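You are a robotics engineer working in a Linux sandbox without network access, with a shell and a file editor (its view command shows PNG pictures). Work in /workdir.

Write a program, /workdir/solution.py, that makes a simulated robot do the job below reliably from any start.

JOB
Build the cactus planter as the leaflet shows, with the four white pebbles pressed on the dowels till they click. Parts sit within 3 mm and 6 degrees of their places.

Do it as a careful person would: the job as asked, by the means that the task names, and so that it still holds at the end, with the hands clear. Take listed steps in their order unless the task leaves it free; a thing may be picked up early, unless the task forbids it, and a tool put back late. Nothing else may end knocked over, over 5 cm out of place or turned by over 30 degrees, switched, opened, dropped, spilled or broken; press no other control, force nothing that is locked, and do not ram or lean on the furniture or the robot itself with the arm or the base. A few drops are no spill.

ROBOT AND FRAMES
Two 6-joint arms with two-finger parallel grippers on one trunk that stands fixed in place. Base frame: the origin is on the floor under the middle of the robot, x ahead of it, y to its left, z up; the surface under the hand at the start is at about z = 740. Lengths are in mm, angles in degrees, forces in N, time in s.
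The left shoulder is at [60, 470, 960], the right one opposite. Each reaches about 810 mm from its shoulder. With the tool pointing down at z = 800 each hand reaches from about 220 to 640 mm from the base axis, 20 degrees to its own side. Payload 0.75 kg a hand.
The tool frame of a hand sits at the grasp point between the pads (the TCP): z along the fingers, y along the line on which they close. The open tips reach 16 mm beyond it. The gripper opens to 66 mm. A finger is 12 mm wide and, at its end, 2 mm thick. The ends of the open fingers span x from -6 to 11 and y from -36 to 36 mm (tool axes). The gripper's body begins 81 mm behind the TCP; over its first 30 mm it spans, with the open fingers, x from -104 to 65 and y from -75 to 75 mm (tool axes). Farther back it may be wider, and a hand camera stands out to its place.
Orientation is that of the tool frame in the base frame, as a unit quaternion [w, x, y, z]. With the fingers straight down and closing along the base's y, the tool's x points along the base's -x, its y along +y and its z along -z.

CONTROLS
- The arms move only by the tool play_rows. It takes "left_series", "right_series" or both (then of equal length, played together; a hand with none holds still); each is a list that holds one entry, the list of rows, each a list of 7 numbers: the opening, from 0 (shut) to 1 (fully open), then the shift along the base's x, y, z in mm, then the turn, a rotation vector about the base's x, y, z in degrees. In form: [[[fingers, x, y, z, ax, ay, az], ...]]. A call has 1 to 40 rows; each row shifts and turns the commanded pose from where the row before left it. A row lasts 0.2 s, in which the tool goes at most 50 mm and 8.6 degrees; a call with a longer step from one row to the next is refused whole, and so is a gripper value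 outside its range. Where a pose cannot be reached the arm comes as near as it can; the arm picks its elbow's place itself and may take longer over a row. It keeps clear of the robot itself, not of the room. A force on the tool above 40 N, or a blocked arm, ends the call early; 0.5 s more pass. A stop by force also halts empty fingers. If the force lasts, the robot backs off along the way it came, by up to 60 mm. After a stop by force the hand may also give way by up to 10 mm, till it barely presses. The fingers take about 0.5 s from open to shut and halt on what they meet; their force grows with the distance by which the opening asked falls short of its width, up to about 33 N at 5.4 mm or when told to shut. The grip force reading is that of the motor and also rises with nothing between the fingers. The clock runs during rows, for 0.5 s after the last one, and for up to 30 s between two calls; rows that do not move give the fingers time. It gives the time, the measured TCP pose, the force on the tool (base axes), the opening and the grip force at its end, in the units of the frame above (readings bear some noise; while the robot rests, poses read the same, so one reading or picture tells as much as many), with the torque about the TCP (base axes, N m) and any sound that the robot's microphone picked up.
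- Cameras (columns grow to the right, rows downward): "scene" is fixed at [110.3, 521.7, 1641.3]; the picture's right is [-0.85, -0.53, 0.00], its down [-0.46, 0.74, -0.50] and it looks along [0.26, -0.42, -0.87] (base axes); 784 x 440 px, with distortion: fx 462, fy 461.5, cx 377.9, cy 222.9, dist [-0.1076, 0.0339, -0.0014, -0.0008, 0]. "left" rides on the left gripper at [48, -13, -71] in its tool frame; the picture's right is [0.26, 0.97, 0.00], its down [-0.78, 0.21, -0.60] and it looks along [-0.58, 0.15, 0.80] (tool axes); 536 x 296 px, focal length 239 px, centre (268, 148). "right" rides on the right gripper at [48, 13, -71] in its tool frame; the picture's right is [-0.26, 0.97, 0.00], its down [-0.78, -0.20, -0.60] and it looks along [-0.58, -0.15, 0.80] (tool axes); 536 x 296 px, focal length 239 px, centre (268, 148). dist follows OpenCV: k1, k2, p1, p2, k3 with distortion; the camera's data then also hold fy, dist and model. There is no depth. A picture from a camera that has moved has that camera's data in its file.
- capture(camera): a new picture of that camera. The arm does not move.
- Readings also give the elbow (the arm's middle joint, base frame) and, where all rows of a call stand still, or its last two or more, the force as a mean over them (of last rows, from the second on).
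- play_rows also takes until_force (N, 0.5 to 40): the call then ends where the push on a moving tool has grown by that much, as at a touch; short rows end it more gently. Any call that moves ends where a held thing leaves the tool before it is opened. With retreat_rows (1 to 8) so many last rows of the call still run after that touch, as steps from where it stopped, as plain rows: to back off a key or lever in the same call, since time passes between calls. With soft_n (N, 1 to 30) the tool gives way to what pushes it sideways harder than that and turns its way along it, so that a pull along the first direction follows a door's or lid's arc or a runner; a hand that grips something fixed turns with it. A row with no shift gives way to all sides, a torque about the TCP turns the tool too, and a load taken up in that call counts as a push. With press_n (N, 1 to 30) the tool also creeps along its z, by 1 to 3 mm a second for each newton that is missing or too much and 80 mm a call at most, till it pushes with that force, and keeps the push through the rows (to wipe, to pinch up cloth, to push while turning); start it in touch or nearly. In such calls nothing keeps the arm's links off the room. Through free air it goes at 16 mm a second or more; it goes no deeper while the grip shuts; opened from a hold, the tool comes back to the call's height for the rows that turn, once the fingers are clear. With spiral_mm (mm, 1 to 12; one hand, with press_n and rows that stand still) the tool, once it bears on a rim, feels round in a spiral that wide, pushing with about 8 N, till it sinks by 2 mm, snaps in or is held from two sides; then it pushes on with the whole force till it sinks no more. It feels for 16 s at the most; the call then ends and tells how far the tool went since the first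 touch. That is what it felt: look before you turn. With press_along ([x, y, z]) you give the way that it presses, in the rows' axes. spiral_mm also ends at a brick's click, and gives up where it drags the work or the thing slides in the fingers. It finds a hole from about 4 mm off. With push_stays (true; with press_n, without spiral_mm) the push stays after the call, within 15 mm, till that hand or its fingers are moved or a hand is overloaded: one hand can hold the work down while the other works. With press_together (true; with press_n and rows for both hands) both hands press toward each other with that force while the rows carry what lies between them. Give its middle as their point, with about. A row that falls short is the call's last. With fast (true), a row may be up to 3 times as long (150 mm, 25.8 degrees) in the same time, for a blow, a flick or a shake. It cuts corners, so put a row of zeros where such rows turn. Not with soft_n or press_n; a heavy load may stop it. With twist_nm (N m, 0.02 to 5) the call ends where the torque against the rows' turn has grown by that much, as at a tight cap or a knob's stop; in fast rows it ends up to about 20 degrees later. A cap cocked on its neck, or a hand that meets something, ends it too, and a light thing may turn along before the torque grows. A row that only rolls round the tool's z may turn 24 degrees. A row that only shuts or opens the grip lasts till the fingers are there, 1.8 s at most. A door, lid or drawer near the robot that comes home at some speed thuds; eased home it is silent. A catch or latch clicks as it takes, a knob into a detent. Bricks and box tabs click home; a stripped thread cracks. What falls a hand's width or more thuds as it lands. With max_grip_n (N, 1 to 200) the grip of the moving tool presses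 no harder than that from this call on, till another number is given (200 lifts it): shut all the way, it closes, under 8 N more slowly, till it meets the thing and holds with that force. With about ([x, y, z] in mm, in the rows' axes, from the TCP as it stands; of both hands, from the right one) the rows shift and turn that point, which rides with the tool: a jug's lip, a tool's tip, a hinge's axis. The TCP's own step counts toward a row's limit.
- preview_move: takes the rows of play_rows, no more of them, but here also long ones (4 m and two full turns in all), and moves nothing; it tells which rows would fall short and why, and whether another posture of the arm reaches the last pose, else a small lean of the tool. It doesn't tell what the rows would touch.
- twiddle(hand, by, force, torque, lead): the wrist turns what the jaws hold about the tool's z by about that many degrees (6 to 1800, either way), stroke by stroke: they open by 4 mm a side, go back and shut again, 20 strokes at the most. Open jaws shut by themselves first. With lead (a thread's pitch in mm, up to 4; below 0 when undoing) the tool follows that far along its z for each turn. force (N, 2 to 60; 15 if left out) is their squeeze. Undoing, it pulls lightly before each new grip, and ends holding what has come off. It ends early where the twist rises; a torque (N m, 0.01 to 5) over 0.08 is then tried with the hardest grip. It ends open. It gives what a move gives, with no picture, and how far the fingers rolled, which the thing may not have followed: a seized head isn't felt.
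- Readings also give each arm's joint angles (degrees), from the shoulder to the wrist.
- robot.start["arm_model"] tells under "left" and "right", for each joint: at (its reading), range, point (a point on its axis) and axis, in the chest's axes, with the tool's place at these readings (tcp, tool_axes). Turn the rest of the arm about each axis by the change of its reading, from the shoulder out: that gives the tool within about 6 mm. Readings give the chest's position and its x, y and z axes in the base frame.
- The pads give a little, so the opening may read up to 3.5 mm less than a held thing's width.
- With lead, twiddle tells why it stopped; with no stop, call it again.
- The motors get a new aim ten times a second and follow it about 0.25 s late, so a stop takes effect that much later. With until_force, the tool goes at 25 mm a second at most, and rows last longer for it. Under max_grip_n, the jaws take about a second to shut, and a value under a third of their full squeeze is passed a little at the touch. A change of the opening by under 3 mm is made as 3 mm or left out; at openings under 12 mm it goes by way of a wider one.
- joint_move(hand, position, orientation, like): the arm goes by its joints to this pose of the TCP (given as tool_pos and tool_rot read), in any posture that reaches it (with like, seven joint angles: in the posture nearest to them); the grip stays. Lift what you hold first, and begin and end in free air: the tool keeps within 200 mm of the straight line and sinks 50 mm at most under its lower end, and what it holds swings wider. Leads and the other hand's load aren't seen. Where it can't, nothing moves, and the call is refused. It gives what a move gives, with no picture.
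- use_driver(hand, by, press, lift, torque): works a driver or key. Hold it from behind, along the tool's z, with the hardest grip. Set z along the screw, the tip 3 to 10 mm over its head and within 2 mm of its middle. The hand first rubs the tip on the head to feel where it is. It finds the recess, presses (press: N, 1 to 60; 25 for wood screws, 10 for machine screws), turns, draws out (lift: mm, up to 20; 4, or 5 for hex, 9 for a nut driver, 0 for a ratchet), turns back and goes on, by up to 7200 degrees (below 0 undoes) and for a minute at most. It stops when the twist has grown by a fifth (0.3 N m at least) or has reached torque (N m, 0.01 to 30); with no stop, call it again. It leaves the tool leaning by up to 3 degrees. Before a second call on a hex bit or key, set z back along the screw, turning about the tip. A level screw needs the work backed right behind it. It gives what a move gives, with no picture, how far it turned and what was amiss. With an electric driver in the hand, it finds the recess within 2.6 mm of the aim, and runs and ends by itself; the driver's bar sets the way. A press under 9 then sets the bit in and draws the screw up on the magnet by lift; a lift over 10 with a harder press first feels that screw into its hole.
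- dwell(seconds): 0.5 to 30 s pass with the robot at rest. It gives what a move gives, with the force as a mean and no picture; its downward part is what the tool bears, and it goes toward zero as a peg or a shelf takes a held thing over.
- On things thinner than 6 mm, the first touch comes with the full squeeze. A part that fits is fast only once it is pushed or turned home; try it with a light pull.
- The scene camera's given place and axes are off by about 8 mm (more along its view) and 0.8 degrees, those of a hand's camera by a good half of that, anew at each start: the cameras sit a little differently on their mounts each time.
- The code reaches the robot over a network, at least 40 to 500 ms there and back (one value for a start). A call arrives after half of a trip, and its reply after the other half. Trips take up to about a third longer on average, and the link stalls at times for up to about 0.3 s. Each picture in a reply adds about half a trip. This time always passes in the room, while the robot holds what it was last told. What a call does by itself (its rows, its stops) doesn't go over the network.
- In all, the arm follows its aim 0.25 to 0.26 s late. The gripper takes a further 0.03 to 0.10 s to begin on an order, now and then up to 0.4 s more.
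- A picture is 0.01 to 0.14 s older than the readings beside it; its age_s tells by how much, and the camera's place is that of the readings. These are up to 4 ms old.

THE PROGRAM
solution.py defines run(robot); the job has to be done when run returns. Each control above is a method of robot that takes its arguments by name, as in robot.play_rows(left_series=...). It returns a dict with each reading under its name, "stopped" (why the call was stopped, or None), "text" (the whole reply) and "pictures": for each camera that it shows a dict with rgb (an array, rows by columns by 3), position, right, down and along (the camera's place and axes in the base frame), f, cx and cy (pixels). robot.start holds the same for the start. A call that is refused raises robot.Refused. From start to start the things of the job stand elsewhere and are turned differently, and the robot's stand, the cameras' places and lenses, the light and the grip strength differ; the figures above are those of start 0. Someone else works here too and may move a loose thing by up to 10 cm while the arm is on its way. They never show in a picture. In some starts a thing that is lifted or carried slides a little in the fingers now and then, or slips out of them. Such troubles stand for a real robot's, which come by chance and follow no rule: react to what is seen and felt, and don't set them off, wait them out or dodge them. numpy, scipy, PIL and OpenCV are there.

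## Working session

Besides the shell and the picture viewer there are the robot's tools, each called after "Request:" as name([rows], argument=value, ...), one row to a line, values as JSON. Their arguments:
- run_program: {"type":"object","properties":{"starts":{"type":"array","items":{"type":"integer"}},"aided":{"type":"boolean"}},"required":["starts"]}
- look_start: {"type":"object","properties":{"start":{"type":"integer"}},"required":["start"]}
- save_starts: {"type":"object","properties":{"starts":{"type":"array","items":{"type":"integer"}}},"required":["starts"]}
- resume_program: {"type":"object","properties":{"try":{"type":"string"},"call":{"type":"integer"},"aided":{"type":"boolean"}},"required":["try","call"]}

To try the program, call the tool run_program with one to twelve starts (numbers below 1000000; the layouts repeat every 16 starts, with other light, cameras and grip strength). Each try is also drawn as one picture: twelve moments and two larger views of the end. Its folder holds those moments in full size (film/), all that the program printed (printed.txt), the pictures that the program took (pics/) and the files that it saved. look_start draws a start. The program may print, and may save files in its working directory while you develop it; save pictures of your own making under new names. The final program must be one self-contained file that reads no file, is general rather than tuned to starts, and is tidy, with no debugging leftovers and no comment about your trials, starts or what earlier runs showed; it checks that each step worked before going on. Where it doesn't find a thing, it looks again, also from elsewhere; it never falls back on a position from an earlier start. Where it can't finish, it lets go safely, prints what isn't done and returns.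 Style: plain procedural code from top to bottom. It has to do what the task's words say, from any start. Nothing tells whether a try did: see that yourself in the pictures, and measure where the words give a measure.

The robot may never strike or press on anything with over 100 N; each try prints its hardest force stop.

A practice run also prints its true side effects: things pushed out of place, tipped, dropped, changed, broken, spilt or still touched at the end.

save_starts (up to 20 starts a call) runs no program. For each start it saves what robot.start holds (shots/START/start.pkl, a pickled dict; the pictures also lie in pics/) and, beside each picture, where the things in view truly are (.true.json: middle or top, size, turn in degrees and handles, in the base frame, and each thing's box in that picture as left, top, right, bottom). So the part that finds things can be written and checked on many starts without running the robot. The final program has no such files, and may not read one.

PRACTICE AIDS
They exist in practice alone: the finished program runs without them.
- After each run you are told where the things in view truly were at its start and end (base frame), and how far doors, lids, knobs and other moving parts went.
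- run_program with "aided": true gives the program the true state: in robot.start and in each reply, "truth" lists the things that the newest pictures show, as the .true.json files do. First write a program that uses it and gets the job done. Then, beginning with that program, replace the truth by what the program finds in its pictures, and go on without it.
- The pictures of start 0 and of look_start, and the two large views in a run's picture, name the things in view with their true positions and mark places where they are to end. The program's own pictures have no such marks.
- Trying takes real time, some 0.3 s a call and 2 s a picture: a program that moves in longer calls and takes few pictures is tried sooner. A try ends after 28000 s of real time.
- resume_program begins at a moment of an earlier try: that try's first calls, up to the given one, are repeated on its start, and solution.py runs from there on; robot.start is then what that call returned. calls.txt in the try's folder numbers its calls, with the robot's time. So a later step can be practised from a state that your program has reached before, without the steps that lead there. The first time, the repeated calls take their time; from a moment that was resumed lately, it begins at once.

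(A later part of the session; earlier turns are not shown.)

```bash
cd /workdir; cat src/p6*.py src/p7*.py
```

```text
# ---------------------------------------------------------------- room for the hand

def box_points(xs, ys, zs):
    """Points on the front and the sides of a box in the tool frame."""
    front = [[x, y, zs[0]] for x in np.linspace(*xs) for y in np.linspace(*ys)]
    return np.array(front + [[x, y, z] for x, y, _ in front for z in zs[1:] if x in xs[:2] or y in ys[:2]])


BODY_POINTS = np.vstack([box_points((-104, 65, 9), (-75, 75, 8), (-81, -111)),
                         box_points((30, 70, 3), (-36, 36, 4), (-66,)),
                         box_points((-55, 55, 3), (-55, 55, 3), (-150, -200, -240))])
FINGER_POINTS = np.vstack([piece.points[::2] for piece in FINGERS[1]] + [FINGERS[1][0].corners])


def finger_points(opening):
    one = FINGER_POINTS + [0, opening / 2, 0]
    return np.vstack([one, one * [1, -1, 1]])


def height_map(world, without=()):
    """The height of the table and of all that lies on it."""
    grid = grid_of(WHOLE_TABLE, TABLE).astype(float)
    heights = np.broadcast_to(world.clutter, grid.shape[:2]).astype(np.float32)
    for thing in world.things:
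        if any(thing is other for other in without):
            continue
        pose = pose_of(thing)
        near = length(grid[..., :2] - pose[:2, 3]) < length(CORNERS[thing.kind]).max() + CELL
        eye = pose[:3, 3] + 1e5 * UP
        for piece in SHAPES[thing.kind]:
            tops = eye[2] + hit_distances(piece, pose, eye, grid[near] - eye, 0.01) * (TABLE - eye[2])
            heights[near] = np.maximum(heights[near], tops)
    return heights


def widened(heights, cells):
    return cv2.dilate(heights, cv2.getStructuringElement(cv2.MORPH_ELLIPSE, (2 * cells + 1,) * 2))


def headroom(heights, tools, points):
    """For each tool pose, the least height of these tool points over the map."""
    places = points @ np.swapaxes(tools[:, :3, :3], 1, 2) + tools[:, None, :3, 3]
    return (places[..., 2] - height_at(heights, places)).min(1)


def crowding(maps, tools, width):
    """A cost for how close the hand comes to the surroundings while it holds or frees a thing this wide."""
    around, everything = maps
    fingers = np.vstack([finger_points(width), finger_points(min(width + 2 * SPARE, FULL_OPENING))])
    body = headroom(widened(everything, 3), tools, BODY_POINTS)
    cost = np.where(body > 3, 2 * ramp(body, 18, 3), np.inf)
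    for cells, penalty in ((3, 0.7), (2, 1.5), (1, 4), (0, np.inf)):
        cost[headroom(widened(around, cells), tools, fingers) < 1] += penalty
    return cost


def strain(arm, tools):
    """A cost for how near to its limits the arm comes at these tool poses."""
    joints = joints_for(arm.true, tools)
    margins = np.minimum(joints - JOINT_LOW, JOINT_HIGH - joints)
    cost = ramp(margins, np.array([30, 7, 48, 110, 25, 30]) * DEG, 0) ** 2 @ [1.5, 1.5, 4, 1.5, 1.5, 1.5]
    crammed = length(tools[..., :2, 3] - 100 * tools[..., :2, 2] - arm.true.shoulder[:2, 3])
    return np.where((margins.min(-1) > 0) & (crammed > 160), cost + 3 * ramp(crammed, 240, 160), np.inf)


# ---------------------------------------------------------------- grasps

SPARE = 8.0
TILTS = np.arange(-56, 57, 7) * DEG
MOST_ROLL = 12 * DEG


def pinches(thing):
    """Where the thing may be pinched: point and closing line in its own frame, width, depth of the tips, cost."""
    kind, up = thing.kind, pose_of(thing)[2, :3]
    if kind.endswith("slat"):
        spots = (0, -22, 22, -44, 44) if kind == "long slat" else (0, -15, 15)
        return [((x, 0, 0), (0, 1, 0), 22, 3.5 + 8 * max(abs(up[1]) - 0.1, 0), abs(x) / 18) for x in spots]
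    if kind == "bed":
        return [((x, 0, BED[2] / 2 - 4), (0, 1, 0), BED[1], 6.5, abs(x) / 10) for x in (0, -15, 15)]
    if kind == "base":
        return [((x, y, 30), way, 8, 15, 0) for x, y in thing.handles for way in circle(24)[:12]]
    ways = circle(24)[:12] if abs(up[2]) > 0.93 else [np.cross(up, UP) / length(up[:2])] + [UP] * (kind == "pebble")
    slant = 5 if kind == "flat cactus" else 0.7 if kind in CACTI else 0
    return [((0, 0, 0), way, np.ptp(SHAPES[kind][0].corners @ way), 10 if kind in CACTI else 7.5,
             slant * abs(way[0]) ** 1.5) for way in ways]


def grasps(world, thing, maps):
    """Poses of the tool that pinches the thing; holds are the same in the frame of the thing once it is gripped."""
    pose = pose_of(thing)
    ground = widened(maps[0], 1)
    parts = []
    for point, way, width, depth, cost in pinches(thing):
        centre, closing = apply(pose, point), pose[:3, :3] @ way
        across = shift(*centre) @ turn(2, np.arctan2(closing[1], closing[0]) - np.pi / 2)
        roll = np.arcsin(closing[2])
        rolled = across @ turn(0, np.clip(roll, -MOST_ROLL, MOST_ROLL) * (abs(roll) > 9 * DEG))
        gripped = rolled @ turn(0, -roll) @ inverse(across) @ pose
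        tools = np.concatenate([rolled @ turn(2, flip) @ turn(1, TILTS) for flip in (0, np.pi)])
        tools = tools @ TOOL_DOWN @ shift(-PAD_X, 0, -2)
        fingers = finger_points(min(width + 2 * SPARE, FULL_OPENING))
        tips = (fingers @ tools[:, 2, :3].T).min(0) + tools[:, 2, 3]
        rise = np.maximum(np.maximum(centre[2] - depth - tips, 2.5 - headroom(ground, tools, fingers)), 0)
        tools[:, 2, 3] += rise
        shallow = ramp(centre[2] - tips - rise, min(depth, 7), 0.3 * depth)
        tilts = np.tile(TILTS, 2) + 25 * DEG * (thing.kind in CACTI)
        costs = np.where(shallow < 1, cost + 3 * shallow + (tilts / (30 * DEG)) ** 2, np.inf)
        parts.append((tools, inverse(gripped) @ tools, np.tile(point, (len(tools), 1)), np.full(len(tools), width), costs))
    tools, holds, points, widths, costs = map(np.concatenate, zip(*parts))
    return SimpleNamespace(tools=tools, holds=holds, points=points, widths=widths,
                           costs=costs + crowding(maps, tools, widths.max()))


def best_ending(arm, around, holds, costs, width, goals, goal_costs):
    """The least cost of bringing a thing, held in one of these ways, to a goal; with that hold's and goal's number."""
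    ends = goals[None] @ holds[:, None]
    totals = (costs[:, None] + goal_costs + strain(arm, ends)).ravel()
    best = (np.inf, 0, 0)
    for some in np.array_split(np.argsort(totals), len(totals) // 150 + 1):
        if totals[some[0]] >= best[0]:
            break
        full = totals[some] + crowding((around, around), ends.reshape(-1, 4, 4)[some], width)
        best = min(best, (full.min(), *divmod(some[full.argmin()], len(goals))))
    return best


def best_way(world, thing, goals, goal_costs):
    """The cheapest way to take the thing and bring it to one of the goal poses; its cost may be infinite."""
    maps = height_map(world, [thing]), height_map(world)
    options = grasps(world, thing, maps)
    way = SimpleNamespace(thing=thing, cost=np.inf)
    for arm in world.arms.values():
        detour = length(joints_for(arm.true, options.tools) - arm.joints)
        costs = options.costs + strain(arm, options.tools) + 0.1 * detour
        usable = np.flatnonzero(np.isfinite(costs))
        if len(usable):
            cost, i, j = best_ending(arm, maps[0], options.holds[usable], costs[usable], options.widths.max(), goals, goal_costs)
            if cost < way.cost:
                i = usable[i]
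                way = SimpleNamespace(thing=thing, cost=cost, arm=arm, tool=options.tools[i], hold=options.holds[i],
                                      point=options.points[i], width=options.widths[i], goal=goals[j])
    return way


# ---------------------------------------------------------------- where the parts belong

def seat(stage, kind, x, y, z, yaw=0.0):
    """thing is the part that sits here; a pebble is fast only once it has clicked."""
    return SimpleNamespace(stage=stage, kind=kind, pose=flat_pose(x, y, z + PLATE / 2, yaw), thing=None, fast=False, presses=0)


def leaflet():
    """The seats of all parts in the frame of the base, whose x points to the robot's right."""
    x, y = DOWELS[0]
    seats = [seat(0, "long slat", 0, side * y, 0.5 * SLAT) for side in (-1, 1)]
    seats += [seat(1, "short slat", side * x, 0, 1.5 * SLAT, np.pi / 2) for side in (-1, 1)]
    seats += [seat(2, "long slat", 0, side * y, 2.5 * SLAT) for side in (-1, 1)]
    seats += [seat(3, "pebble", *dowel, 3 * SLAT + PEBBLE / 2 + 1) for dowel in DOWELS]
    seats += [seat(4, "bed", 0, 0, BED[2] / 2)]
    for place, kind in enumerate(("round cactus", "tall cactus", "flat cactus")):
        seats.append(seat(5, kind, (place - 1) * HOLE_PITCH, 0, BED[2] - SHAPES[kind][0].corners[:, 2].min()))
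    return seats


def likenesses(kind):
    """The turns after which a thing looks the same, or nearly so at a cost."""
    if kind.endswith("slat"):
        return np.array([turn(2, yaw) @ turn(0, roll) for yaw in (0, np.pi) for roll in (0, np.pi)]), np.zeros(4)
    if kind in ("bed", "base", "flat cactus"):
        return turn(2, [0, np.pi]), np.zeros(2)
    yaws = np.arange(24) * 15 * DEG
    return turn(2, yaws), (kind != "pebble") * 1.0 * (abs(np.sin(yaws)) > 0.01)


def goals_at(kind, poses):
    turns, costs = likenesses(kind)
    return np.concatenate([pose @ turns for pose in poses]), np.tile(costs, len(poses))


# ---------------------------------------------------------------- where to build and where to put things aside

FRONT_EDGE = 300.0
RUB_RADIUS = 97.0  # how far from its middle the base rubs on the table
GRIP_LEVER = 27.0  # the twist that a gripped dowel bears, divided by the force that slides the base


def tilt_needed(arm, points, ways=None):
    """A cost for how far the tool must tilt, along these level ways or else outward, to reach the points."""
    out = points[..., :2] - arm.true.shoulder[:2, 3]
    ways = out / length(out)[..., None] if ways is None else ways[..., :2]
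    ways = ways * np.sign((ways * out).sum(-1))[..., None]
    cost = np.full(out.shape[:-1], 12.0)
    for tilt in np.arange(48, -1, -6):
        spare = 590 - tilt**2 / 100 - length(out - WRIST_TO_TCP * np.sin(tilt * DEG) * ways)
        cost = np.where(spare > 0, np.minimum(cost, (tilt / 28) ** 2 + ramp(spare, 40, 0)), cost)
    return cost


def site_costs(world, sites):
    """For each pose of the base, how hard it is to bring all loose parts there."""
    total = np.zeros(len(sites))
    for thing in loose_parts(world):
        seats = [seat for seat in world.seats if seat.kind == thing.kind]
        poses = np.array([sites @ seat.pose for seat in seats])
        ways = None if thing.kind == "pebble" else poses[..., :3, 0]
        costs = []
        for arm in world.arms.values():
            place = tilt_needed(arm, poses[..., :3, 3], ways)
            pick = tilt_needed(arm, thing.pose[:3, 3], thing.pose[:3, 0] if thing.kind.endswith("slat") else None)
            costs.append(place + 3 * (pick > 5))
        total += np.min(costs, 0).mean(0)
    return total


def loose_parts(world):
    return [thing for thing in world.things if thing.holder is None and thing.kind in KIT and thing.kind != "base"]


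def spins_to(start, ends):
    return (np.arctan2(ends[:, 1, 0], ends[:, 0, 0]) - yaw_of(start) + np.pi) % (2 * np.pi) - np.pi


def handles(start, ends):
    """By which dowels the base can be slid to each end without pivoting in the grip: ends by dowels."""
    spins, moves = spins_to(start, ends), ends[:, :2, 3] - start[:2, 3]
    speeds = np.hypot(length(moves), RUB_RADIUS * spins) + 1e-6
    out = np.ones((len(ends), len(DOWELS)), bool)
    for share in (0.25, 0.75):
        xs, ys = np.moveaxis(turn(2, yaw_of(start) + share * spins)[:, :2, :2] @ DOWELS.T, 1, 0)
        levers = (RUB_RADIUS**2 * spins[:, None] - xs * moves[:, 1:] + ys * moves[:, :1]) / speeds[:, None]
        out &= abs(levers) < GRIP_LEVER
    return out


def swept(start, ends, points, margin):
    """Which points the base comes within margin of on its straight way to each end: ends by points."""
    out = np.zeros((len(ends), len(points)), bool)
    for share in np.linspace(0.1, 1, 10):
        yaws = (yaw_of(start) + share * spins_to(start, ends))[:, None]
        away = points[None, :, :2] - (start[:2, 3] + share * (ends[:, :2, 3] - start[:2, 3]))[:, None]
        along = abs(away[..., 0] * np.cos(yaws) + away[..., 1] * np.sin(yaws)) - 98
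        across = abs(away[..., 1] * np.cos(yaws) - away[..., 0] * np.sin(yaws)) - 53
        out |= np.hypot(np.maximum(along, 0), np.maximum(across, 0)) < margin * min(1, 0.2 + 1.6 * share)
    return out


def in_the_way(world, thing, sites):
    pose = pose_of(thing)
    points = apply(pose, SHAPES[thing.kind][0].points[::4 if thing.kind in BOARDS else 8])
    points = points[length(points[:, :2] - world.base.pose[:2, 3]) < 400]
    return swept(world.base.pose, sites, points, 8 if thing.kind in BOARDS else 18).any(1)


def ranked_sites(world):
    """Poses to which the base might be dragged, the best first, with their costs."""
    start = world.base.pose
    sites = np.array([start] + [flat_pose(x, y, start[2, 3], yaw_of(start) + spin * DEG) for x in range(350, 540, 15)
                                for y in range(-150, 151, 15) for spin in range(-60, 61, 10)])
    sites = sites[handles(start, sites).any(1)]
    moved, turned = length(sites[:, :2, 3] - start[:2, 3]), length(sites[:, :2, 0] - start[:2, 0])
    costs = site_costs(world, sites) + 1.5 * (moved > 0) + moved / 150 + 2 * turned
    corners = CORNERS["base"] @ np.swapaxes(sites[:, :3, :3], 1, 2) + sites[:, None, :3, 3]
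    costs[1:][((corners[1:, :, 0] < FRONT_EDGE) | (height_at(world.clutter, corners[1:]) > TABLE)).any(1)] = np.inf
    for thing in world.things:
        if thing is not world.base and thing.holder is None:
            rows = np.flatnonzero(costs[1:] < costs[0]) + 1
            toll = np.inf if thing.kind in (*BOARDS, "bed") else 5 if thing.kind in CACTI else 2
            costs[rows[in_the_way(world, thing, sites[rows])]] += toll
    order = np.argsort(costs)
    order = order[costs[order] <= costs[0]]
    return sites[order], costs[order]


def proper(thing):
    """Whether a loose part lies the way up in which it is to be fitted."""
    return pose_of(thing)[2, 2] > 0.85 or thing.kind.endswith("slat") and abs(pose_of(thing)[2, 2]) > 0.7


def ways_to_rest(thing):
    """Turns in which the thing may be let go of, so that it settles as needed, with their costs."""
    now = pose_from(pose_of(thing)[:3, :3], np.zeros(3))
    if thing.kind == "pebble":
        tilts, costs = ((0, 20, 90), (0, 2, 12)) if now[2, 2] > -0.7 else ((90, 112), (0, 2))
        return turn(0, np.array(tilts) * DEG), np.array(costs)
    if thing.kind in CACTI:
        return np.array([now, turn(0, np.pi / 2), np.eye(4)]), np.array([4 * proper(thing), 2, 3])
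    return np.array([np.eye(4), turn(0, 35 * DEG)]), np.array([0, 4])


def free_places(world, thing, site):
    """Random poses in which the thing rests on free, level ground, clear of the base's way to the site.

    With them come the costs of their places and those of their turns."""
    turns, turn_costs = ways_to_rest(thing)
    which = world.dice.integers(len(turns), size=3000)
    poses = turn(2, world.dice.uniform(0, 2 * np.pi, len(which))) @ turns[which]
    poses[:, :2, 3] = world.dice.uniform((FRONT_EDGE, -450), (620, 450), (len(which), 2))
    heights = height_map(world, [thing])
    ground = height_at(heights, poses[:, :3, 3])
    poses[:, 2, 3] = ground - (CORNERS[thing.kind] @ poses[:, 2, :3].T).min(0)
    points = np.vstack([piece.points for piece in SHAPES[thing.kind]])
    points = points[::len(points) // 50] @ np.swapaxes(poses[:, :3, :3], 1, 2) + poses[:, None, :3, 3]
    free = (ground < TABLE + 10) & (points[..., 0].min(1) > FRONT_EDGE)
    free &= (height_at(widened(heights, 4), points).max(1) < ground + 2) & (height_at(heights, points).min(1) > ground - 2)
    free[free] = ~swept(world.base.pose, site[None], points[free].reshape(-1, 3), 28).reshape(-1, points.shape[1]).any(1)
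    if not free.any():
        raise Trouble(f"there is no room to put the {thing.kind} down")
    costs = 1.5 * (height_at(widened(heights, 9), points).max(1) > ground + 2)
    costs += length(poses[:, :3, 3] - pose_of(thing)[:3, 3]) / 300
    costs += 2 * (1 + poses[:, 0, 2]) * (abs(poses[:, 2, 2]) < 0.6)  # it is best stood up if its foot points away
    return poses[free], costs[free], turn_costs[which][free]


def stopovers(world, thing, site):
    """Goals at which the part can be put down so that it can go on from there to a seat at the site; with costs."""
    poses, costs, turn_costs = free_places(world, thing, site)
    seats = np.array([site @ seat.pose for seat in world.seats if seat.kind == thing.kind and not seat.thing])
    lengthwise = (lambda pose: pose[..., :3, 0]) if thing.kind.endswith("slat") else (lambda pose: None)
    legs = [np.min([tilt_needed(arm, poses[:, :3, 3], lengthwise(poses))
                    + tilt_needed(arm, ends[:, :3, 3], lengthwise(ends)).min() for arm in world.arms.values()], 0)
            for ends in (thing.pose[None], seats)]
    best = np.argsort(costs + sum(legs) + world.dice.uniform(0, 1, len(costs)))[:60 if thing.kind == "pebble" else 24]
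    poses, costs, onward, before = poses[best], (costs + turn_costs)[best], legs[1][best], thing.pose
    if thing.kind != "pebble":
        for i, thing.pose in enumerate(poses):
            onward[i] = min(best_way(world, thing, *goals_at(thing.kind, seats)).cost, 30)
    thing.pose = before
    goals = goals_at(thing.kind, poses)[0]
    return goals, np.repeat(costs + onward, len(goals) // len(poses))


# ---------------------------------------------------------------- getting about and looking

SURVEY = DEG * np.array([
    [-10, 10, 102, 26, 97, -10], [13, 3, 94, 10, 104, 0], [15, 26, 83, -1, 100, 46], [-22, 20, 84, 44, 71, 105],
    [-12, 8, 87, 36, 66, 134], [30, 35, 43, 31, 109, 47], [44, 33, 54, 35, 84, 59], [43, 45, 54, 33, 48, 38],
    [67, 20, 64, 1, 96, 48], [66, 28, 82, -39, 78, -116], [34, 34, 72, -34, 60, -140], [55, 35, 58, -28, 63, -111],
    [37, 49, 30, -10, 82, -149], [-8, 22, 75, -8, 86, -111]])


def raised(pose, height):
    return shift(z=height) @ pose


def hand_points(arm):
    """Points on the hand and on what it holds, in the tool frame; empty fingers may be at any opening."""
    if not arm.held:
        return np.vstack([BODY_POINTS] + [finger_points(opening) for opening in (10, 38, FULL_OPENING)])
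    return np.vstack([BODY_POINTS, finger_points(arm.opening)]
                     + [apply(arm.held.pose, piece.points[::3]) for piece in SHAPES[arm.held.kind]])


def room_under(world, arm, tools):
    """For each tool pose, how far the hand and its load are above everything near."""
    return headroom(widened(height_map(world, [arm.held]), 4), tools, hand_points(arm))


def route(world, arm, joints):
    """Joint waypoints to there that keep the hand and its load over everything: up, across and down."""
    heights, points = widened(height_map(world, [arm.held]), 4), hand_points(arm)
    start, end = tool_at(arm.true, np.array([arm.joints, joints]))
    rises = np.maximum(14 - headroom(heights, np.array([start, end]), points), 0)
    for extra in range(0, 200, 15):
        level = min(start[2, 3] + rises[0], end[2, 3] + rises[1]) + extra
        up, down = (raised(tool, max(rise, level - tool[2, 3])) for tool, rise in zip((start, end), rises))
        first, last = line(arm, start, up), line(arm, end, down)
        across = tool_at(arm.true, densely([first[-1], last[-1]], 50))
        if (headroom(heights, across, points) > 12).all():
            break
    return [*first, *last[::-1], joints]


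def travel(world, arm, joints):
    for other in world.arms.values():
        if other is not arm and length(other.joints - PARKED) > 10 * DEG:
            glide(world, other, route(world, other, PARKED))
    glide(world, arm, route(world, arm, joints), pace=28.0 if arm.held else 36.0)


def travel_to(world, arm, tool):
    travel(world, arm, np.clip(joints_for(arm.true, tool), JOINT_LOW, JOINT_HIGH))


def snap(world, arm):
    view = new_view(arm, listen(world, world.robot.capture(camera=arm.hand))["pictures"][arm.hand])
    arm.joints = view.joints
    return view


def look(world, arm):
    view = snap(world, arm)
    mask_fingers(view)
    paint(view)
    return view


BASE_DOUBT = doubts(3, 0.2, 0.05, 1.5)
SEATED_DOUBT = doubts(0.5, 0.2, 0.1, 0.3)


def assembly(world):
    """The base and all parts on it, each with its doubt."""
    return [(world.base, BASE_DOUBT)] + [(thing, SEATED_DOUBT) for thing in riders(world, world.base)]


def refit(world, views, doubted, slack):
    """Fits things that may have shifted by slack mm; returns the share of their outline that was found."""
    for thing, doubt in doubted:
        loosen(world, thing, doubt)
    things = [thing for thing, _ in doubted]
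    scale = max(view.focus / length(camera_of(view)[:3, 3] - pose_of(things[0])[:3, 3]) for view in views)
    reaches = [reach for reach in slack * scale * 0.6 ** np.arange(5) if reach > 4]
    before = [thing.pose for thing in things] #dev
    adjust(world, views, things, reaches + [3.9, 3, 2])
    for b, t in zip(before, things): say("  fit", world.robot and world.robot.n, t.kind, list(support(world, views, [t])), step_of(inverse(b) @ t.pose) / ([DEG] * 3 + [1] * 3)) if t is things[0] or t is world.base else 0 #dev
    return support(world, views, things)[1]


def vantage(world, arm, turns, point, column=0.0, turn_costs=0.0):
    """The best tool pose, turned in one of these ways, whose camera shows the point in this column above the fingers.

    Its cost is returned too."""
    turns = turns.reshape(-1, 1, 4, 4)
    rays = (turns @ arm.true.mount)[..., :3, :3] @ [column, -0.3, 1]
    distances = np.arange(130, 260, 20)
    tools = np.repeat(turns, len(distances), 1)
    tools[..., :3, 3] = point - rays * distances[:, None] - turns[..., :3, :3] @ arm.true.mount[:3, 3]
    costs = (np.reshape(turn_costs, (-1, 1)) + (distances - 130) / 40).ravel()
    tools = tools.reshape(-1, 4, 4)
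    room = room_under(world, arm, tools)
    tools[:, 2, 3] += np.maximum(16 - room, 0)
    costs = costs + 20 * ramp(room, 16, -50) + np.minimum(strain(arm, tools), 12)
    return tools[costs.argmin()], costs.min()


def look_around(world, point, axis=UP):
    """Close views of the point from three sides, none square to the axis, by the arm that is better placed for them."""
    tilts = np.array([[a, b] for a in (-30, -15, 0, 15, 30) for b in (-25, 0, 25)]) * DEG
    plans = []
    for arm in world.arms.values():
        out, stops = point - arm.true.shoulder[:3, 3], []
        for spin in (-80, 0, 80):
            turns = turn(2, np.arctan2(out[1], out[0]) + spin * DEG) @ turn(1, tilts[:, 0]) @ turn(0, tilts[:, 1]) @ TOOL_DOWN
            facing = abs((turns @ arm.true.mount)[:, :3, :3] @ [0, -0.29, 0.96] @ axis)
            stops.append(vantage(world, arm, turns, point, 0, 4 * (tilts**2).sum(1) + 5 * ramp(facing, 0.6, 0.2)))
        plans.append((sum(cost for _, cost in stops) + 2 * (length(arm.joints - PARKED) < 10 * DEG), arm, stops))
    _, arm, stops = min(plans, key=lambda plan: plan[0])
    arm.order = FULL_OPENING
    views = []
    for tool, _ in sorted(stops, key=lambda stop: joints_for(arm.true, stop[0])[5] * np.sign(-arm.joints[5])):
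        travel_to(world, arm, tool)
        views.append(look(world, arm))
    return views


def around(point, reach):
    return point[0] - reach, point[0] + reach, point[1] - reach, point[1] + reach


def find_base(world, views, region):
    """Finds the base anew, with all that is on it; its ends keep their names."""
    base, before = world.base, world.base.pose
    for point, yaw in candidates(world, views, "base", region, 3):
        if recognise(world, views, base, point, yaw + np.pi * (np.cos(yaw - yaw_of(before)) < 0)) > FOUND:
            adjust(world, views, [base] + riders(world, base), [3, 2])
            return
    base.pose = before
    raise Trouble("the base is not to be seen")


def study(world, thing):
    """Looks from nearby how a loose part lies, or where it has gone; returns the part as it is now known."""
    for _ in range(2):
        point = thing.pose[:3, 3]
        views = look_around(world, point, thing.pose[:3, 2] if thing.kind == "pebble" else UP)
        if recognise(world, views, thing, point, yaw_of(thing.pose)) > FOUND and not overlaps(world, thing):
            if length(thing.pose[:2, 3] - point[:2]) < 20:
                return thing
            continue
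        forget(world, thing)
        lacking = missing(world, thing.kind)
        discover(world, views, thing.kind, around(point, 130))
        if missing(world, thing.kind) == lacking:
            break
        thing = world.things[-1]
    raise Trouble(f"the {thing.kind} is not where it was")


def survey(world):
    """Looks the whole table over, from other places each time, and brings what is known of it up to date."""
    views = []
    for arm in world.arms.values():
        for joints in SURVEY:
            glide(world, arm, [joints + world.dice.uniform(-6, 6, 6) * [1, 0, 0, 1, 0, 2] * DEG * (world.surveys > 0)])
            views.append(snap(world, arm))
        glide(world, arm, [PARKED])
    world.surveys += 1
    if world.base is None:
        calibrate(world, views)
    else:
        for view in views:
            mask_fingers(view)
            paint(view)
        if refit(world, nearest_views(views, world.base.pose[:3, 3], 10), assembly(world), 8) < 0.55:
            find_base(world, views, WHOLE_TABLE)
        for thing in loose_parts(world):
            forget(world, thing)
    doubted = [seat for seat in world.seats if seat.thing and not is_there(world, views, seat.thing)]
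    for seat in doubted:
        forget(world, seat.thing)
    for kind in KIT:
        if kind == "pebble":
            map_clutter(world, views)
        discover(world, views, kind)
    for seat in doubted:
        if missing(world, seat.kind):
            seat.thing = add_thing(world, seat.kind, seat.thing.pose, SEATED_DOUBT)
            seat.thing.holder = world.base
        else:
            seat.thing = None
    if loose_parts(world):
        adjust(world, views, loose_parts(world), [3, 2])
    say("survey", world.robot.n, "doubted", str([seat.kind for seat in doubted]), "missing", str([kind for kind in KIT if missing(world, kind)])) #dev


def is_there(world, views, thing):
    seen, share = support(world, nearest_views(views, pose_of(thing)[:3, 3], 8), [thing])
    say("  there", thing.kind, seen, share) #dev
    return seen < 150 or share > 0.4
```

```bash
cd /workdir; cat src/p8*.py src/p9*.py; cat tail_dev.py; cat build.sh ed.py
```

```text
# ---------------------------------------------------------------- taking and putting

GRIP_DOUBT = np.r_[np.array([0.5, 0.7, 0.7]) * DEG, 0.6, 0.5, 0.5]
SLIP_DOUBT = np.r_[np.array([0.5, 6, 0.5]) * DEG, 3, 0.4, 3]
ENTRY = [50.0, 37.0, 24.0, 10.0, 39.0, STEM]  # how far above their seats the parts of each stage begin to enter
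CLICK = 2.0  # how far a pebble is pressed to click
TIP = np.array([PAD_X, 0.0, 15.5])


def tie(world, thing, holder, doubt):
    """Gives the thing a new holder and leaves it where it is."""
    pose = pose_of(thing)
    thing.holder = holder
    thing.pose = inverse(holder_frame(thing)) @ pose
    loosen(world, thing, doubt)


def level_out(world, thing):
    """Sets a thing exactly level on its ground if that is how it lies; returns the doubt that suits it."""
    pose, kind = thing.pose, thing.kind
    level = flat_pose(*pose[:3, 3], yaw_of(pose)) @ turn(0, np.pi * (pose[2, 2] < 0))
    corners = apply(level, CORNERS[kind])
    highest = ground_under(world, corners[corners[:, 2] < corners[:, 2].min() + 1]).max()
    if abs(pose[2, 2]) < np.cos(12 * DEG) or kind != "base" and ground_under(world, pose[:3, 3] + 3 * circle(8)).min() < highest:
        return doubts(4, 1, 3, 4)
    thing.pose = set_down(world, kind, level)
    return doubts(4, 0.2, 0.1, 4)


def align(world, arm, tool, point, slack):
    """Brings a point of the tool frame down to its place in fine steps, and within slack of it sideways."""
    for _ in range(10):
        lack = miss(arm, tool, point)
        say("  align", lack[:3] / DEG, lack[3:]) #dev
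        if lack[5] > -1.5 and length(lack[3:5]) + 50 * abs(lack[2]) < slack:
            break
        inch(world, arm, raised(tool, max(-lack[5] - 6, 0)), point)
        slack += 0.06


def lower(world, arm, tool, point, stride, wiggles=()):
    """Lowers the tool to its pose by strides, wiggling where it catches; returns how far above it the hand has stuck."""
    lag, gap, wiggles = 0, -miss(arm, tool, point)[5], list(wiggles)
    while gap > 1:
        step = min(max(gap, 2.5), stride) * (lag < stride + 1)
        if step:
            inch(world, arm, raised(tool, gap - step), point, int(step / 3) + 1)
        elif wiggles and gap > 2.5:
            say("  wiggle", gap, miss(arm, tool, point)[3:]) #dev
            wiggle(world, arm, point, wiggles.pop(0))
        else:
            break
        before, gap = gap, -miss(arm, tool, point)[5]
        lag = max(lag + step - 1.5 * max(before - gap, 0), 0)
        say("  lower", miss(arm, tool, point)[:3] / DEG, miss(arm, tool, point)[3:], "lag", lag) #dev
    return gap


def rise(world, arm, height):
    slide(world, arm, raised(tool_of(arm), height), 9)


def withdraw(world, arm):
    """Lifts the empty hand straight up to where its fingers are free to move."""
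    rise(world, arm, max(40, 6 - room_under(world, arm, tool_of(arm)[None])[0]))


def let_go(world, arm):
    arm.held = None
    set_opening(world, arm, arm.opening + 2 * SPARE + 2)
    withdraw(world, arm)


def take(world, thing, goals):
    """Looks at the thing and grips it in the way that suits one of the goal poses best."""
    way = best_way(world, thing, *goals)
    for _ in range(3):
        if not np.isfinite(way.cost):
            break
        arm, planned = way.arm, way.tool
        arm.order = min(way.width + 2 * SPARE, FULL_OPENING)
        point = apply(thing.pose, way.point) if thing is not world.base else thing.pose[:3, 3]
        travel_to(world, arm, vantage(world, arm, way.tool, point)[0])
        say("take", thing.kind, arm.hand, "cost", way.cost) #dev
        if refit(world, [look(world, arm)], [(thing, level_out(world, thing))], 6) < 0.4:
            raise Trouble(f"the {thing.kind} is not where it was")
        way = best_way(world, thing, *goals)
        if np.isfinite(way.cost) and way.arm is arm and length(step_of(inverse(planned) @ way.tool)[:3]) < 20 * DEG:
            break
    if not np.isfinite(way.cost):
        raise Trouble(f"the {thing.kind} is out of reach")
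    arm = way.arm
    top = apply(thing.pose, CORNERS[thing.kind])[:, 2].max()
    travel_to(world, arm, raised(way.tool, top - way.tool[2, 3] + TIP_Z + 15))
    before = apply(thing.pose, way.point)
    refit(world, [look(world, arm)], [(thing, level_out(world, thing) * [1, 1, 0.4, 0.3, 0.3, 1])], 2)
    tool = shift(*(apply(thing.pose, way.point) - before)) @ way.tool
    slide(world, arm, raised(tool, 6), 7)
    align(world, arm, tool, [PAD_X, 0, 8], 2.5)
    set_opening(world, arm, 0)
    say(" grip", arm.opening, "of", way.width, "tilt", np.arcsin(-tool[2, 0]) / DEG, "joints", arm.joints / DEG) #dev
    if not -5 < arm.opening - way.width < 3:
        let_go(world, arm)
        raise Trouble(f"the {thing.kind} was not gripped")
    arm.held = thing
    if thing is world.base:
        return way
    view = look(world, arm)
    tie(world, thing, arm, GRIP_DOUBT)
    point = apply(thing.pose, way.point)
    gripped = inverse(way.hold)
    pitch = step_of(thing.pose @ way.hold)[1]
    thing.pose = shift(point[0], 0, point[2]) @ turn(1, pitch) @ shift(*-apply(gripped, way.point)) @ gripped
    refit(world, [view], [(thing, GRIP_DOUBT)], 2)
    world.robot.report(world, "gripped", thing) #dev
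    rise(world, arm, 35)
    check_hold(world, arm, look(world, arm))
    return way


def check_hold(world, arm, view):
    """Follows the held thing if the picture shows that it has slid in the fingers."""
    thing, saved = arm.held, snapshot(world)
    seen, before = support(world, [view], [thing])
    share = refit(world, [view], [(thing, SLIP_DOUBT)], 5)
    say("  hold", seen, before, share, "SLID" * bool(seen * (share - before) >= 30)) #dev
    if seen * (share - before) < 30:
        restore(world, saved)
    return share


def put_down(world, arm, goal):
    """Lays the held part down at the goal and looks how it has settled."""
    thing = arm.held
    travel_to(world, arm, raised(goal @ inverse(thing.pose), 30))
    check_hold(world, arm, look(world, arm))
    tool = goal @ inverse(thing.pose)
    slide(world, arm, raised(tool, 10), 7)
    lower(world, arm, tool, TIP, 4)
    tie(world, thing, None, BASE_DOUBT)
    let_go(world, arm)
    study(world, thing)


def set_aside(world, arm):
    """Puts the held part down wherever that is easiest."""
    thing = arm.held
    poses, costs, turn_costs = free_places(world, thing, world.base.pose)
    best = np.argsort(costs)[:200]
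    goals = goals_at(thing.kind, poses[best])[0]
    cost, _, number = best_ending(arm, height_map(world, [thing]), inverse(thing.pose)[None], np.zeros(1), arm.opening,
                                  goals, np.repeat((costs + turn_costs)[best], len(goals) // len(best)))
    put_down(world, arm, goals[number])


def move_part(world, thing, site):
    """Moves a loose part to where, and to lie as, it can be fitted once the base is at the site."""
    say("move part", thing.kind) #dev
    way = take(world, thing, stopovers(world, thing, site))
    put_down(world, way.arm, way.goal)


# ---------------------------------------------------------------- fitting the parts

def sight_seat(world, arm, seat, tool):
    """Looks at the seat from two sides with the hand turned as it will be there."""
    reach = max(abs(CORNERS[seat.kind][:, 0]).max() - 20, 0)
    ends = apply(world.base.pose @ seat.pose, [[side * reach, 0, ENTRY[seat.stage] - 20] for side in (-1, 1)])
    pairs = [[vantage(world, arm, tool, end, column, columns[0] == columns[1]) for end, column in zip(ends, columns)]
             for columns in ((-0.5, 0.5), (0.5, -0.5), (0.5, 0.5), (-0.5, -0.5))]
    views = []
    for pose, _ in min(pairs, key=lambda pair: pair[0][1] + pair[1][1]):
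        travel_to(world, arm, pose)
        views.append(look(world, arm))
    check_hold(world, arm, views[-1])
    if refit(world, views, assembly(world), 5) < 0.4:
        raise Trouble("the planter is not where it was")


def fit_in(world, arm, seat, goal):
    """Slides the held part into its seat and lets go; if it will not go in, it stays in the hand."""
    thing, base, entry = arm.held, world.base, ENTRY[seat.stage]
    turns = likenesses(thing.kind)[0]
    target = seat.pose @ turns[length((base.pose @ seat.pose @ turns - goal).reshape(-1, 16)).argmin()]
    foot = apply(inverse(target) @ seat.pose, [0, 0, CORNERS[thing.kind][:, 2].min()])
    rest, clicks = CLICK if thing.kind == "pebble" else -1, world.clicks

    def tool(height):
        return raised(base.pose @ target, height) @ inverse(thing.pose)

    for attempt in range(2 if thing.kind == "pebble" else 4):
        ends = np.array([tool(entry), tool(0)])
        if not np.isfinite(strain(arm, ends)).all() or headroom(height_map(world, [thing]), ends, BODY_POINTS).min() < 0:
            say(" no way with this hold") #dev
            return
        sight_seat(world, arm, seat, tool(entry))
        travel_to(world, arm, tool(entry + 28))
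        slide(world, arm, tool(entry + 12), 6)
        check_hold(world, arm, look(world, arm))
        point = apply(thing.pose, foot)
        align(world, arm, tool(entry + 5), point, 0.8)
        world.robot.report(world, "aligned", thing) #dev
        gap = lower(world, arm, tool(entry - 7), point, 3, (2.5, 4))
        say(" entry gap", gap, "joints", arm.joints / DEG) #dev
        if gap < 3.5:
            gap = lower(world, arm, tool(rest), point, 9 if entry > 20 else 4, (2.5, 4))
            check_hold(world, arm, look(world, arm))
            off = step_of(inverse(tool(rest)) @ tool_of(arm))
            say(" seat gap", gap, off[:3] / DEG, off[3:]) #dev
            if -miss(arm, tool(rest), apply(thing.pose, foot))[5] < 4:
                let_go(world, arm)
                thing.holder, thing.pose, seat.thing = base, target, thing
                seat.fast, seat.presses = thing.kind != "pebble" or world.clicks > clicks, 0
                refit(world, [look(world, arm)], assembly(world)[::-1], 3)
                world.robot.report(world, "SEATED", thing) #dev
                return
        world.robot.report(world, "FAILED", thing) #dev
        rise(world, arm, tool(entry + 25)[2, 3] - tool_of(arm)[2, 3])
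        check_hold(world, arm, look(world, arm))


def press_home(world, seat):
    """Presses a pebble down with the lower edge of the shut fingertips until it clicks."""
    def top():
        return apply(world.base.pose @ seat.pose, [0, 0, PEBBLE / 2 + CLICK])

    edges = TIP - np.outer(np.sign(TILTS), [4.5, 0, 0])
    holds = turn(1, TILTS) @ TOOL_DOWN @ np.array([shift(*-edge) for edge in edges])
    spins = turn(2, np.arange(24) * 15 * DEG)
    goals = shift(*top() + 6 * UP) @ spins
    plans = []
    for arm in world.arms.values():
        detours = 0.3 * length(joints_for(arm.true, goals @ TOOL_DOWN) - arm.joints)
        plans.append((*best_ending(arm, height_map(world), holds, (TILTS / (20 * DEG)) ** 2, 0, goals, detours), arm))
    _, i, j, arm = min(plans, key=lambda plan: plan[0])
    arm.order = 0
    travel_to(world, arm, vantage(world, arm, goals[j] @ holds[i], top())[0])
    refit(world, [look(world, arm)], assembly(world), 5)
    tool = shift(*top()) @ spins[j] @ holds[i]
    travel_to(world, arm, raised(tool, 30))
    seat.presses += 1
    clicks = world.clicks
    for _ in range(3):
        slide(world, arm, raised(tool, 16), 7)
        align(world, arm, raised(tool, 6), edges[i], 1.5)
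        lower(world, arm, raised(tool, -8), edges[i], 3)
        start = arm.aim
        say(" touch", miss(arm, tool, edges[i])[3:], "tilt", TILTS[i] / DEG) #dev
        for _ in range(5):
            if world.clicks > clicks or arm.load > 30:
                break
            push(world, arm, edges[i], 7)
            say(" push", miss(arm, tool, edges[i])[3:], world.robot.last[arm.hand + "_ft_force"]) #dev
        play(world, arm, np.linspace(arm.aim, start, 4)[1:])
        withdraw(world, arm)
        world.robot.report(world, "PRESSED", seat.thing) #dev
        if world.clicks > clicks:
            seat.fast = True
            return
    raise Trouble("a pebble did not click")


# ---------------------------------------------------------------- the job

def drag(world, way):
    """Slides the base over the table by the dowel in the hand, and looks where it has got to."""
    arm, base = way.arm, world.base
    hold = inverse(base.pose) @ tool_of(arm)
    tools = np.array([raised(between(base.pose, way.goal, share), -1.5) @ hold for share in np.linspace(0, 1, 13)[1:]])
    glide(world, arm, np.clip(joints_for(arm.true, tools), JOINT_LOW, JOINT_HIGH), 8)
    base.pose = way.goal
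    let_go(world, arm)
    find_base(world, look_around(world, base.pose[:3, 3]), around(base.pose[:3, 3], 150))
    say("dragged", step_of(inverse(way.goal) @ base.pose) / ([DEG] * 3 + [1] * 3)) #dev


def can_drag(world, site):
    world.base.handles = DOWELS[handles(world.base.pose, site[None])[0]]
    return np.isfinite(best_way(world, world.base, site[None], np.zeros(1)).cost)


def bring_base(world):
    """Drags the base to where the arms reach all of its seats, after clearing its way."""
    for _ in range(8):
        sites, costs = ranked_sites(world)
        site = next((site for site in sites[costs < costs[-1] - 1][:30] if can_drag(world, site)), None)
        if site is None:
            break
        blocking = [thing for thing in loose_parts(world) if in_the_way(world, thing, site[None])[0]]
        say("site", site[:2, 3], yaw_of(site) / DEG, costs[0], "stay", costs[-1], str([thing.kind for thing in blocking])) #dev
        if blocking:
            move_part(world, study(world, blocking[0]), site)
        else:
            drag(world, take(world, world.base, (site[None], np.zeros(1))))
    if world.base.pose[1, 0] > 0:
        world.base.pose = world.base.pose @ turn(2, np.pi)


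def fill(world, seats):
    """Takes the handiest loose part one step on toward one of these seats."""
    options = []
    for thing in loose_parts(world):
        own = [seat for seat in seats if seat.kind == thing.kind]
        if own:
            goals = goals_at(thing.kind, [world.base.pose @ seat.pose for seat in own])
            options.append((min(best_way(world, thing, *goals).cost, 30), thing, goals, own))
    if not options:
        raise Trouble(f"a {seats[0].kind} is not to be seen")
    _, thing, goals, own = min(options, key=lambda option: option[0])
    if thing.kind in (*CACTI, "pebble"):
        thing = study(world, thing)
    if best_way(world, thing, *goals).cost > 20 or thing.kind == "pebble" and not proper(thing):
        move_part(world, thing, world.base.pose)
        return
    way = take(world, thing, goals)
    fit_in(world, way.arm, min(own, key=lambda seat: length((world.base.pose @ seat.pose - way.goal)[:3, 3])), way.goal)
    if way.arm.held:
        set_aside(world, way.arm)


def park(world):
    """Empties both hands and takes them out of the way."""
    for arm in world.arms.values():
        if arm.held and (arm.held is world.base or arm.opening < 3):
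            if arm.held is not world.base:
                forget(world, arm.held)
            let_go(world, arm)
        if arm.held:
            rise(world, arm, 30)
            set_aside(world, arm)
    for arm in sorted(world.arms.values(), key=lambda arm: -length(arm.joints - PARKED)):
        glide(world, arm, route(world, arm, PARKED))
        set_opening(world, arm, FULL_OPENING)


def undone(world):
    return [seat for seat in world.seats if seat.thing is None or not seat.fast and seat.presses < 2]


def build(world):
    """Goes on with the leaflet's steps in their order."""
    for _ in range(45):
        world.robot.keep(world) #dev
        seats = undone(world)
        if not seats:
            return
        seats = [seat for seat in seats if seat.stage == seats[0].stage]
        if any(seat.thing for seat in seats):
            press_home(world, next(seat for seat in seats if seat.thing))
        else:
            fill(world, seats)


def run(robot):
    world = new_world(robot)
    for arm in world.arms.values():
        anchor(world, arm, arm.joints - np.array([0, 5, 0, 0, 0, 0]) * DEG)
    for _ in range(12):
        try:
            park(world)
            survey(world)
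            if not undone(world):
                print("The planter is built.")
                return
            if not riders(world, world.base):
                bring_base(world)
            build(world)
        except (Trouble, robot.Refused) as trouble:
            print(f"Looking again, since {trouble}.")
    park(world)
    print("Not done:", ", ".join(seat.kind for seat in undone(world)))


def run(robot):
    import sys, pickle, os, time, traceback; sys.path.insert(0, '/workdir'); import devlog, json
    np.set_printoptions(precision=2, suppress=True, linewidth=200)
    robot = devlog.Log(robot, globals())
    opts = json.load(open('opts.json' if os.path.exists('opts.json') else '/workdir/v/opts.json')); json.dump(opts, open('opts.json', 'w'))
    if robot.start['time'] > 5:
        world = pickle.load(open(f'/workdir/runs/{opts["run"]}/state_{opts["call"]}.pkl', 'rb')); world.robot = robot; robot.n = opts['call']; fresh = False
        if len(world.seats) < 14: world.seats = leaflet()
    else:
        world = new_world(robot); fresh = True
        for arm in world.arms.values():
            anchor(world, arm, arm.joints - np.array([0, 5, 0, 0, 0, 0]) * DEG)
    globals().update(opts.get('set', {}))
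    if 'stages' in opts: globals()['undone'] = lambda world, f=undone: [s for s in f(world) if s.stage in opts['stages']]
    troubles = 0
    try:
        while troubles <= opts.get('troubles', 3):
            try:
                if fresh:
                    park(world); survey(world); robot.keep(world)
                    if not undone(world): print('built'); break
                fresh = True
                if not riders(world, world.base): bring_base(world)
                build(world)
                if not undone(world) and not opts.get('final', True): break
            except (Trouble, robot.Refused) as trouble:
                troubles += 1; say('TROUBLE', robot.n, str(trouble)); print('trouble', robot.n, str(trouble)[:90])
    except Exception:
        say(traceback.format_exc()); print(traceback.format_exc()[-400:])
    print('undone', len(undone(world)), 'cpu %.0f' % time.process_time())
#!/bin/bash
# build.sh -> planter.py ; build.sh final -> solution.py without #dev lines ; build.sh TAIL.py -> solution.py = planter.py + tail
cd /workdir
cat src/p[0-9]*.py > planter.py
if [ "$1" = final ]; then grep -v '#dev$' planter.py > solution.py
elif [ -n "$1" ]; then cat planter.py "$1" > solution.py; fi
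def sub(path, a, b, n=1):
    s=open('/workdir/src/'+path).read(); assert s.count(a)>=1, (path, a); open('/workdir/src/'+path,'w').write(s.replace(a,b) if n==0 else s.replace(a,b,n))
def cut(path, a, b, new):
    s=open('/workdir/src/'+path).read(); i=s.index(a); j=s.index(b,i) if b else len(s); open('/workdir/src/'+path,'w').write(s[:i]+new+s[j:])
P1,P2,P3,P4,P5,P6,P7,P8,P9='p1_geometry.py p2_shapes.py p3_motion.py p4_vision.py p5_find.py p6_plan.py p7_look.py p8_handle.py p9_job.py'.split()
```

```bash
cd /workdir; sed -n '/^def take_step/,/^def support/p' src/p4*.py; cat devlog.py; cat d.sh seg.sh replay.py ov.py; cat mt.py; ls; ls v | head -50; df -h . | tail -1
```

```text
def take_step(world, step):
    world.drift += step
    for arm in world.arms.values():
        build, change = arm.true, step[arm.slot]
        build.offsets = build.offsets + change[:6]
        build.mount = build.mount @ nudge(change[6:12])
        build.shoulder = build.shoulder @ nudge(change[12:18])
        build.upper += change[18]
        build.fore += change[19]
    for thing in world.things:
        place = thing.pose[:3, 3] + step[thing.slot][3:]
        thing.pose = nudge(step[thing.slot]) @ thing.pose
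        thing.pose[:3, 3] = place


def adjust(world, views, things, reaches, learn=True):
    """Fits the calibration and the things' poses to the edges in the views, from coarse to fine."""
    prior = np.linalg.inv(world.spread)
    for reach in reaches:
        found = [find_edges(world, view, things, reach) for view in views]
        for blur in (reach / 2, reach / 3):
            matrix, vector = prior.copy(), prior @ world.drift
            for view, edges in zip(views, found):
                more_matrix, more_vector = view_equations(world, view, things, edges, blur)
                matrix += more_matrix
                vector += more_vector
            take_step(world, -np.linalg.solve(matrix, vector))
    if learn:
        spread = np.linalg.inv(matrix)
        world.spread = (spread + spread.T) / 2
        world.drift[:] = 0


def support(world, views, things):
import pickle, time, numpy as np
KIND={'planter base':'base','gravel bed':'bed','pebble finial':'pebble','round pebble cactus':'round cactus','tall pebble cactus':'tall cactus','flat pebble cactus':'flat cactus'}
class Log:
    """dev wrapper: records every call and reply"""
    def __init__(s, robot, G=None):
        s.robot=robot; s.start=robot.start; s.Refused=robot.Refused; s.G=G
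        s.f=open('log.pkl','wb'); s.n=0; s.t0=time.time(); s.time=0; s.put('start',{},robot.start)
    def put(s,name,kw,r):
        r=dict(r); r['pictures']={c:dict(p) for c,p in r.get('pictures',{}).items()}; s.last=r; s.time=r.get('time',s.time)
        pickle.dump((name,kw,r,time.time()-s.t0),s.f); s.f.flush()
    def keep(s,world):
        world.robot=None; pickle.dump(world,open(f'state_{s.n}.pkl','wb')); world.robot=s; s.G['say']('=== state',s.n,'t',s.time)
    def report(s,world,word,thing):
        G=s.G; T=s.last.get('truth',[]); P=G['pose_of'](thing); C=G['CORNERS'][thing.kind]; c=G['apply'](P,(C.min(0)+C.max(0))/2)
        own=[t for t in T if KIND.get(t['name'],t['name'])==thing.kind]; base=[t for t in T if t['name']=='planter base']
        if base: s.base=base[0]
        if not own or 'base' not in s.__dict__: return G['say'](' >',word,s.n,thing.kind)
        B=G['flat_pose'](*s.base['centre'][:2],748.5,s.base['yaw']*np.pi/180); W=world.base.pose
        if B[:2,0]@W[:2,0]<0: B=B@G['turn'](2,np.pi)
        mine=G['apply'](np.linalg.inv(W),c); t=min(own,key=lambda t:np.linalg.norm(G['apply'](np.linalg.inv(B),t['centre'])-mine)); true=G['apply'](np.linalg.inv(B),t['centre'])
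        G['say'](' >',word,s.n,thing.kind,'true-mine',(true-mine).round(1),'z',t['centre'][2],'tilt',t['tilt'],'/%.0f'%(G['lean_of'](P)*57.3),'dyaw %.0f'%((t['yaw']-(G['yaw_of'](P)+G['yaw_of'](B)-G['yaw_of'](W))*57.3+90)%180-90),'' if base else '(old base)')
    def __getattr__(s,name):
        def call(**kw):
            s.n+=1
            r=getattr(s.robot,name)(**kw); s.put(name,kw,r); return r
        return call
def load(path):
    out=[]
    with open(path,'rb') as f:
        while True:
            try: out.append(pickle.load(f))
            except (EOFError,pickle.UnpicklingError): return out
#!/bin/bash
# d.sh RUNGLOB [pattern] : short dev log
for r in /workdir/runs/$1; do echo "#### $(basename $r)"; if [ -n "$2" ]; then grep -E "$2" $r/dev.txt; else grep -v -e '  lower' -e '  align ' -e '  fit ' -e '  hold.*[0-9] $' $r/dev.txt; fi | sed -e 's/  */ /g' -e 's/\[ /[/g' -e 's/ \]/]/g' | cut -c1-170; done
#!/bin/bash
# seg.sh RUN FROMCALL TOCALL [exclude regex]: dev log between calls
awk -v a=$2 -v b=$3 '{ if ($1=="fit") n=$2; else if ($1==">") n=$3; else if ($2=="state") n=$3; else if ($1=="TROUBLE"||$1=="survey") n=$2; if (n>=a && n<=b) print }' /workdir/runs/$1/dev.txt | grep -v -E "${4:-  lower|  align }" | sed -e 's/  */ /g' -e 's/\[ /[/g' -e 's/ \]/]/g' | cut -c1-150
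"""python replay.py RUN: re-runs a logged try offline with its own solution.py and stores the state at every refit in RUN/fits.pkl"""
import os,sys,pickle,copy,importlib.util,tempfile
os.environ['OPENBLAS_NUM_THREADS']='1'
import devlog
class Fake:
    class Refused(Exception): pass
    def __init__(s,L): s.L=L; s.start=L[0][2]; s.n=0; s.i=0
    def __getattr__(s,name):
        def call(**kw):
            s.n+=1; s.i+=1
            if s.i>=len(s.L) or s.n>s.hi: raise EOFError
            assert s.L[s.i][0]==name,(s.i,name,s.L[s.i][0]); return s.L[s.i][2]
        return call
def replay(run,lo=0,hi=1e9):
    path='/workdir/runs/'+run; L=devlog.load(path+'/log.pkl'); fake=Fake(L); fake.hi=hi
    spec=importlib.util.spec_from_file_location('old',path+'/solution.py'); m=importlib.util.module_from_spec(spec); spec.loader.exec_module(m)
    out=[]; real=m.refit
    def refit(world,views,*a,**k):
        robot,world.robot=world.robot,None
        out.append((robot.n,pickle.dumps((world,views,a,k)))) if lo<=robot.n<=hi else 0; world.robot=robot
        return real(world,views,*a,**k)
    m.refit=refit; devlog.Log.keep=lambda *a:0; devlog.Log.put=lambda s,n,k,r:setattr(s,'last',r); os.chdir(tempfile.mkdtemp()); print(os.getcwd())
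    os.system(f'cp {path}/opts.json .')
    try: m.run(fake)
    except Exception as e: print('ended by',repr(e))
    pickle.dump(dict(out),open(path+'/fits.pkl','wb')); print([n for n,_ in out])
if __name__=='__main__': replay(sys.argv[1],*map(int,sys.argv[2:]))
"""ov.py RUN n1 n2 ...: overlays after refit at these calls"""
from dev import *
import sys
F=fits(sys.argv[1]); ims=[]
for n in map(int,sys.argv[2:]):
    w,views,a,k=F(n); w.robot=None
    say=lambda *a:0
    import planter; planter.say=say
    refit(w,views,*a,**k)
    for v in views:
        im=draw(w,v,[t for t in w.things if t.kind not in BOARDS],gamma=.7); cv2.putText(im,str(n),(5,20),0,.7,(0,0,255),2); ims.append(im)
save(ims,2,f=.75 if len(ims)>2 else 1)
from dev import *
def first(path,n):
    f=open(path,'rb'); return [pickle.load(f) for _ in range(n)]
for run in sorted(glob.glob('runs/025*'))+sorted(glob.glob('runs/024*'))[:3]:
    L=first(run+'/log.pkl',64); out=[]
    for h in HANDS:
        def m(r,p):
            T=pose_from(Rotation.from_quat(np.roll(r[h+'_tool_rot'],-1)).as_matrix(),r[h+'_tool_pos']); C=pose_from(np.array([p[w] for w in ('right','down','along')]).T,p['position'])
            return show(step_of(inverse(stated_build(h).mount)@inverse(T)@C))
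        r=L[0][2]; A=np.array([m(L[i-1][2],L[i][2]['pictures'][h]) for i in range(2,64) if h in L[i][2]['pictures']])
        out.append('%s start %s survey %s sd %s f %.0f'%(h[0],m(r,r['pictures'][h]).round(1),A.mean(0).round(1),A.std(0)[3:].round(1),r['pictures'][h]['f']))
    print(run[-2:],' | '.join(out))
__pycache__
ab.py
ab2.py
ba0.py
boxfit.py
build.sh
closeups.py
col.py
d.sh
dev.py
dev.txt
devlog.py
dragfit.py
e1.py
e2.py
ed.py
ev.sh
evalfind.py
geo0.py
kin0.py
labels.py
layouts.py
lumpfit.py
mt.py
ov.py
pics
pics.py
planter.py
plot.py
replay.py
runs
seg.sh
shapefit.py
shots
solution.py
src
src_ctx4
src_ctx5
start0
survey_opt.py
t.py
t2.py
t3.py
t4.py
t5.py
t6.py
t7.py
t8.py
t9.py
tail_dev.py
tail_exp.py
tail_survey.py
tm.py
trk0.py
v
a.png
b.png
cacti.pkl
cal0.pkl
cal10.pkl
cal11.pkl
cal3.pkl
cal5.pkl
cal8.pkl
e1.txt
e2.txt
eq.pkl
labels.pkl
o1.txt
opts.json
peb_024_start42.pkl
peb_024_start43.pkl
resume.txt
sag.pkl
scenes0.png
scenes1.png
scenes2.png
scenes3.png
trk0.pkl
trk10.pkl
trk11.pkl
trk3.pkl
trk5.pkl
trk8.pkl
w32.pkl
w33.pkl
w34.pkl
w35.pkl
w36.pkl
w37.pkl
w38.pkl
w39.pkl
w40.pkl
w41.pkl
w42.pkl
w43.pkl
w44.pkl
w45.pkl
w46.pkl
w47.pkl
/dev/vda        252G  7.2G   75G   9% /
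```

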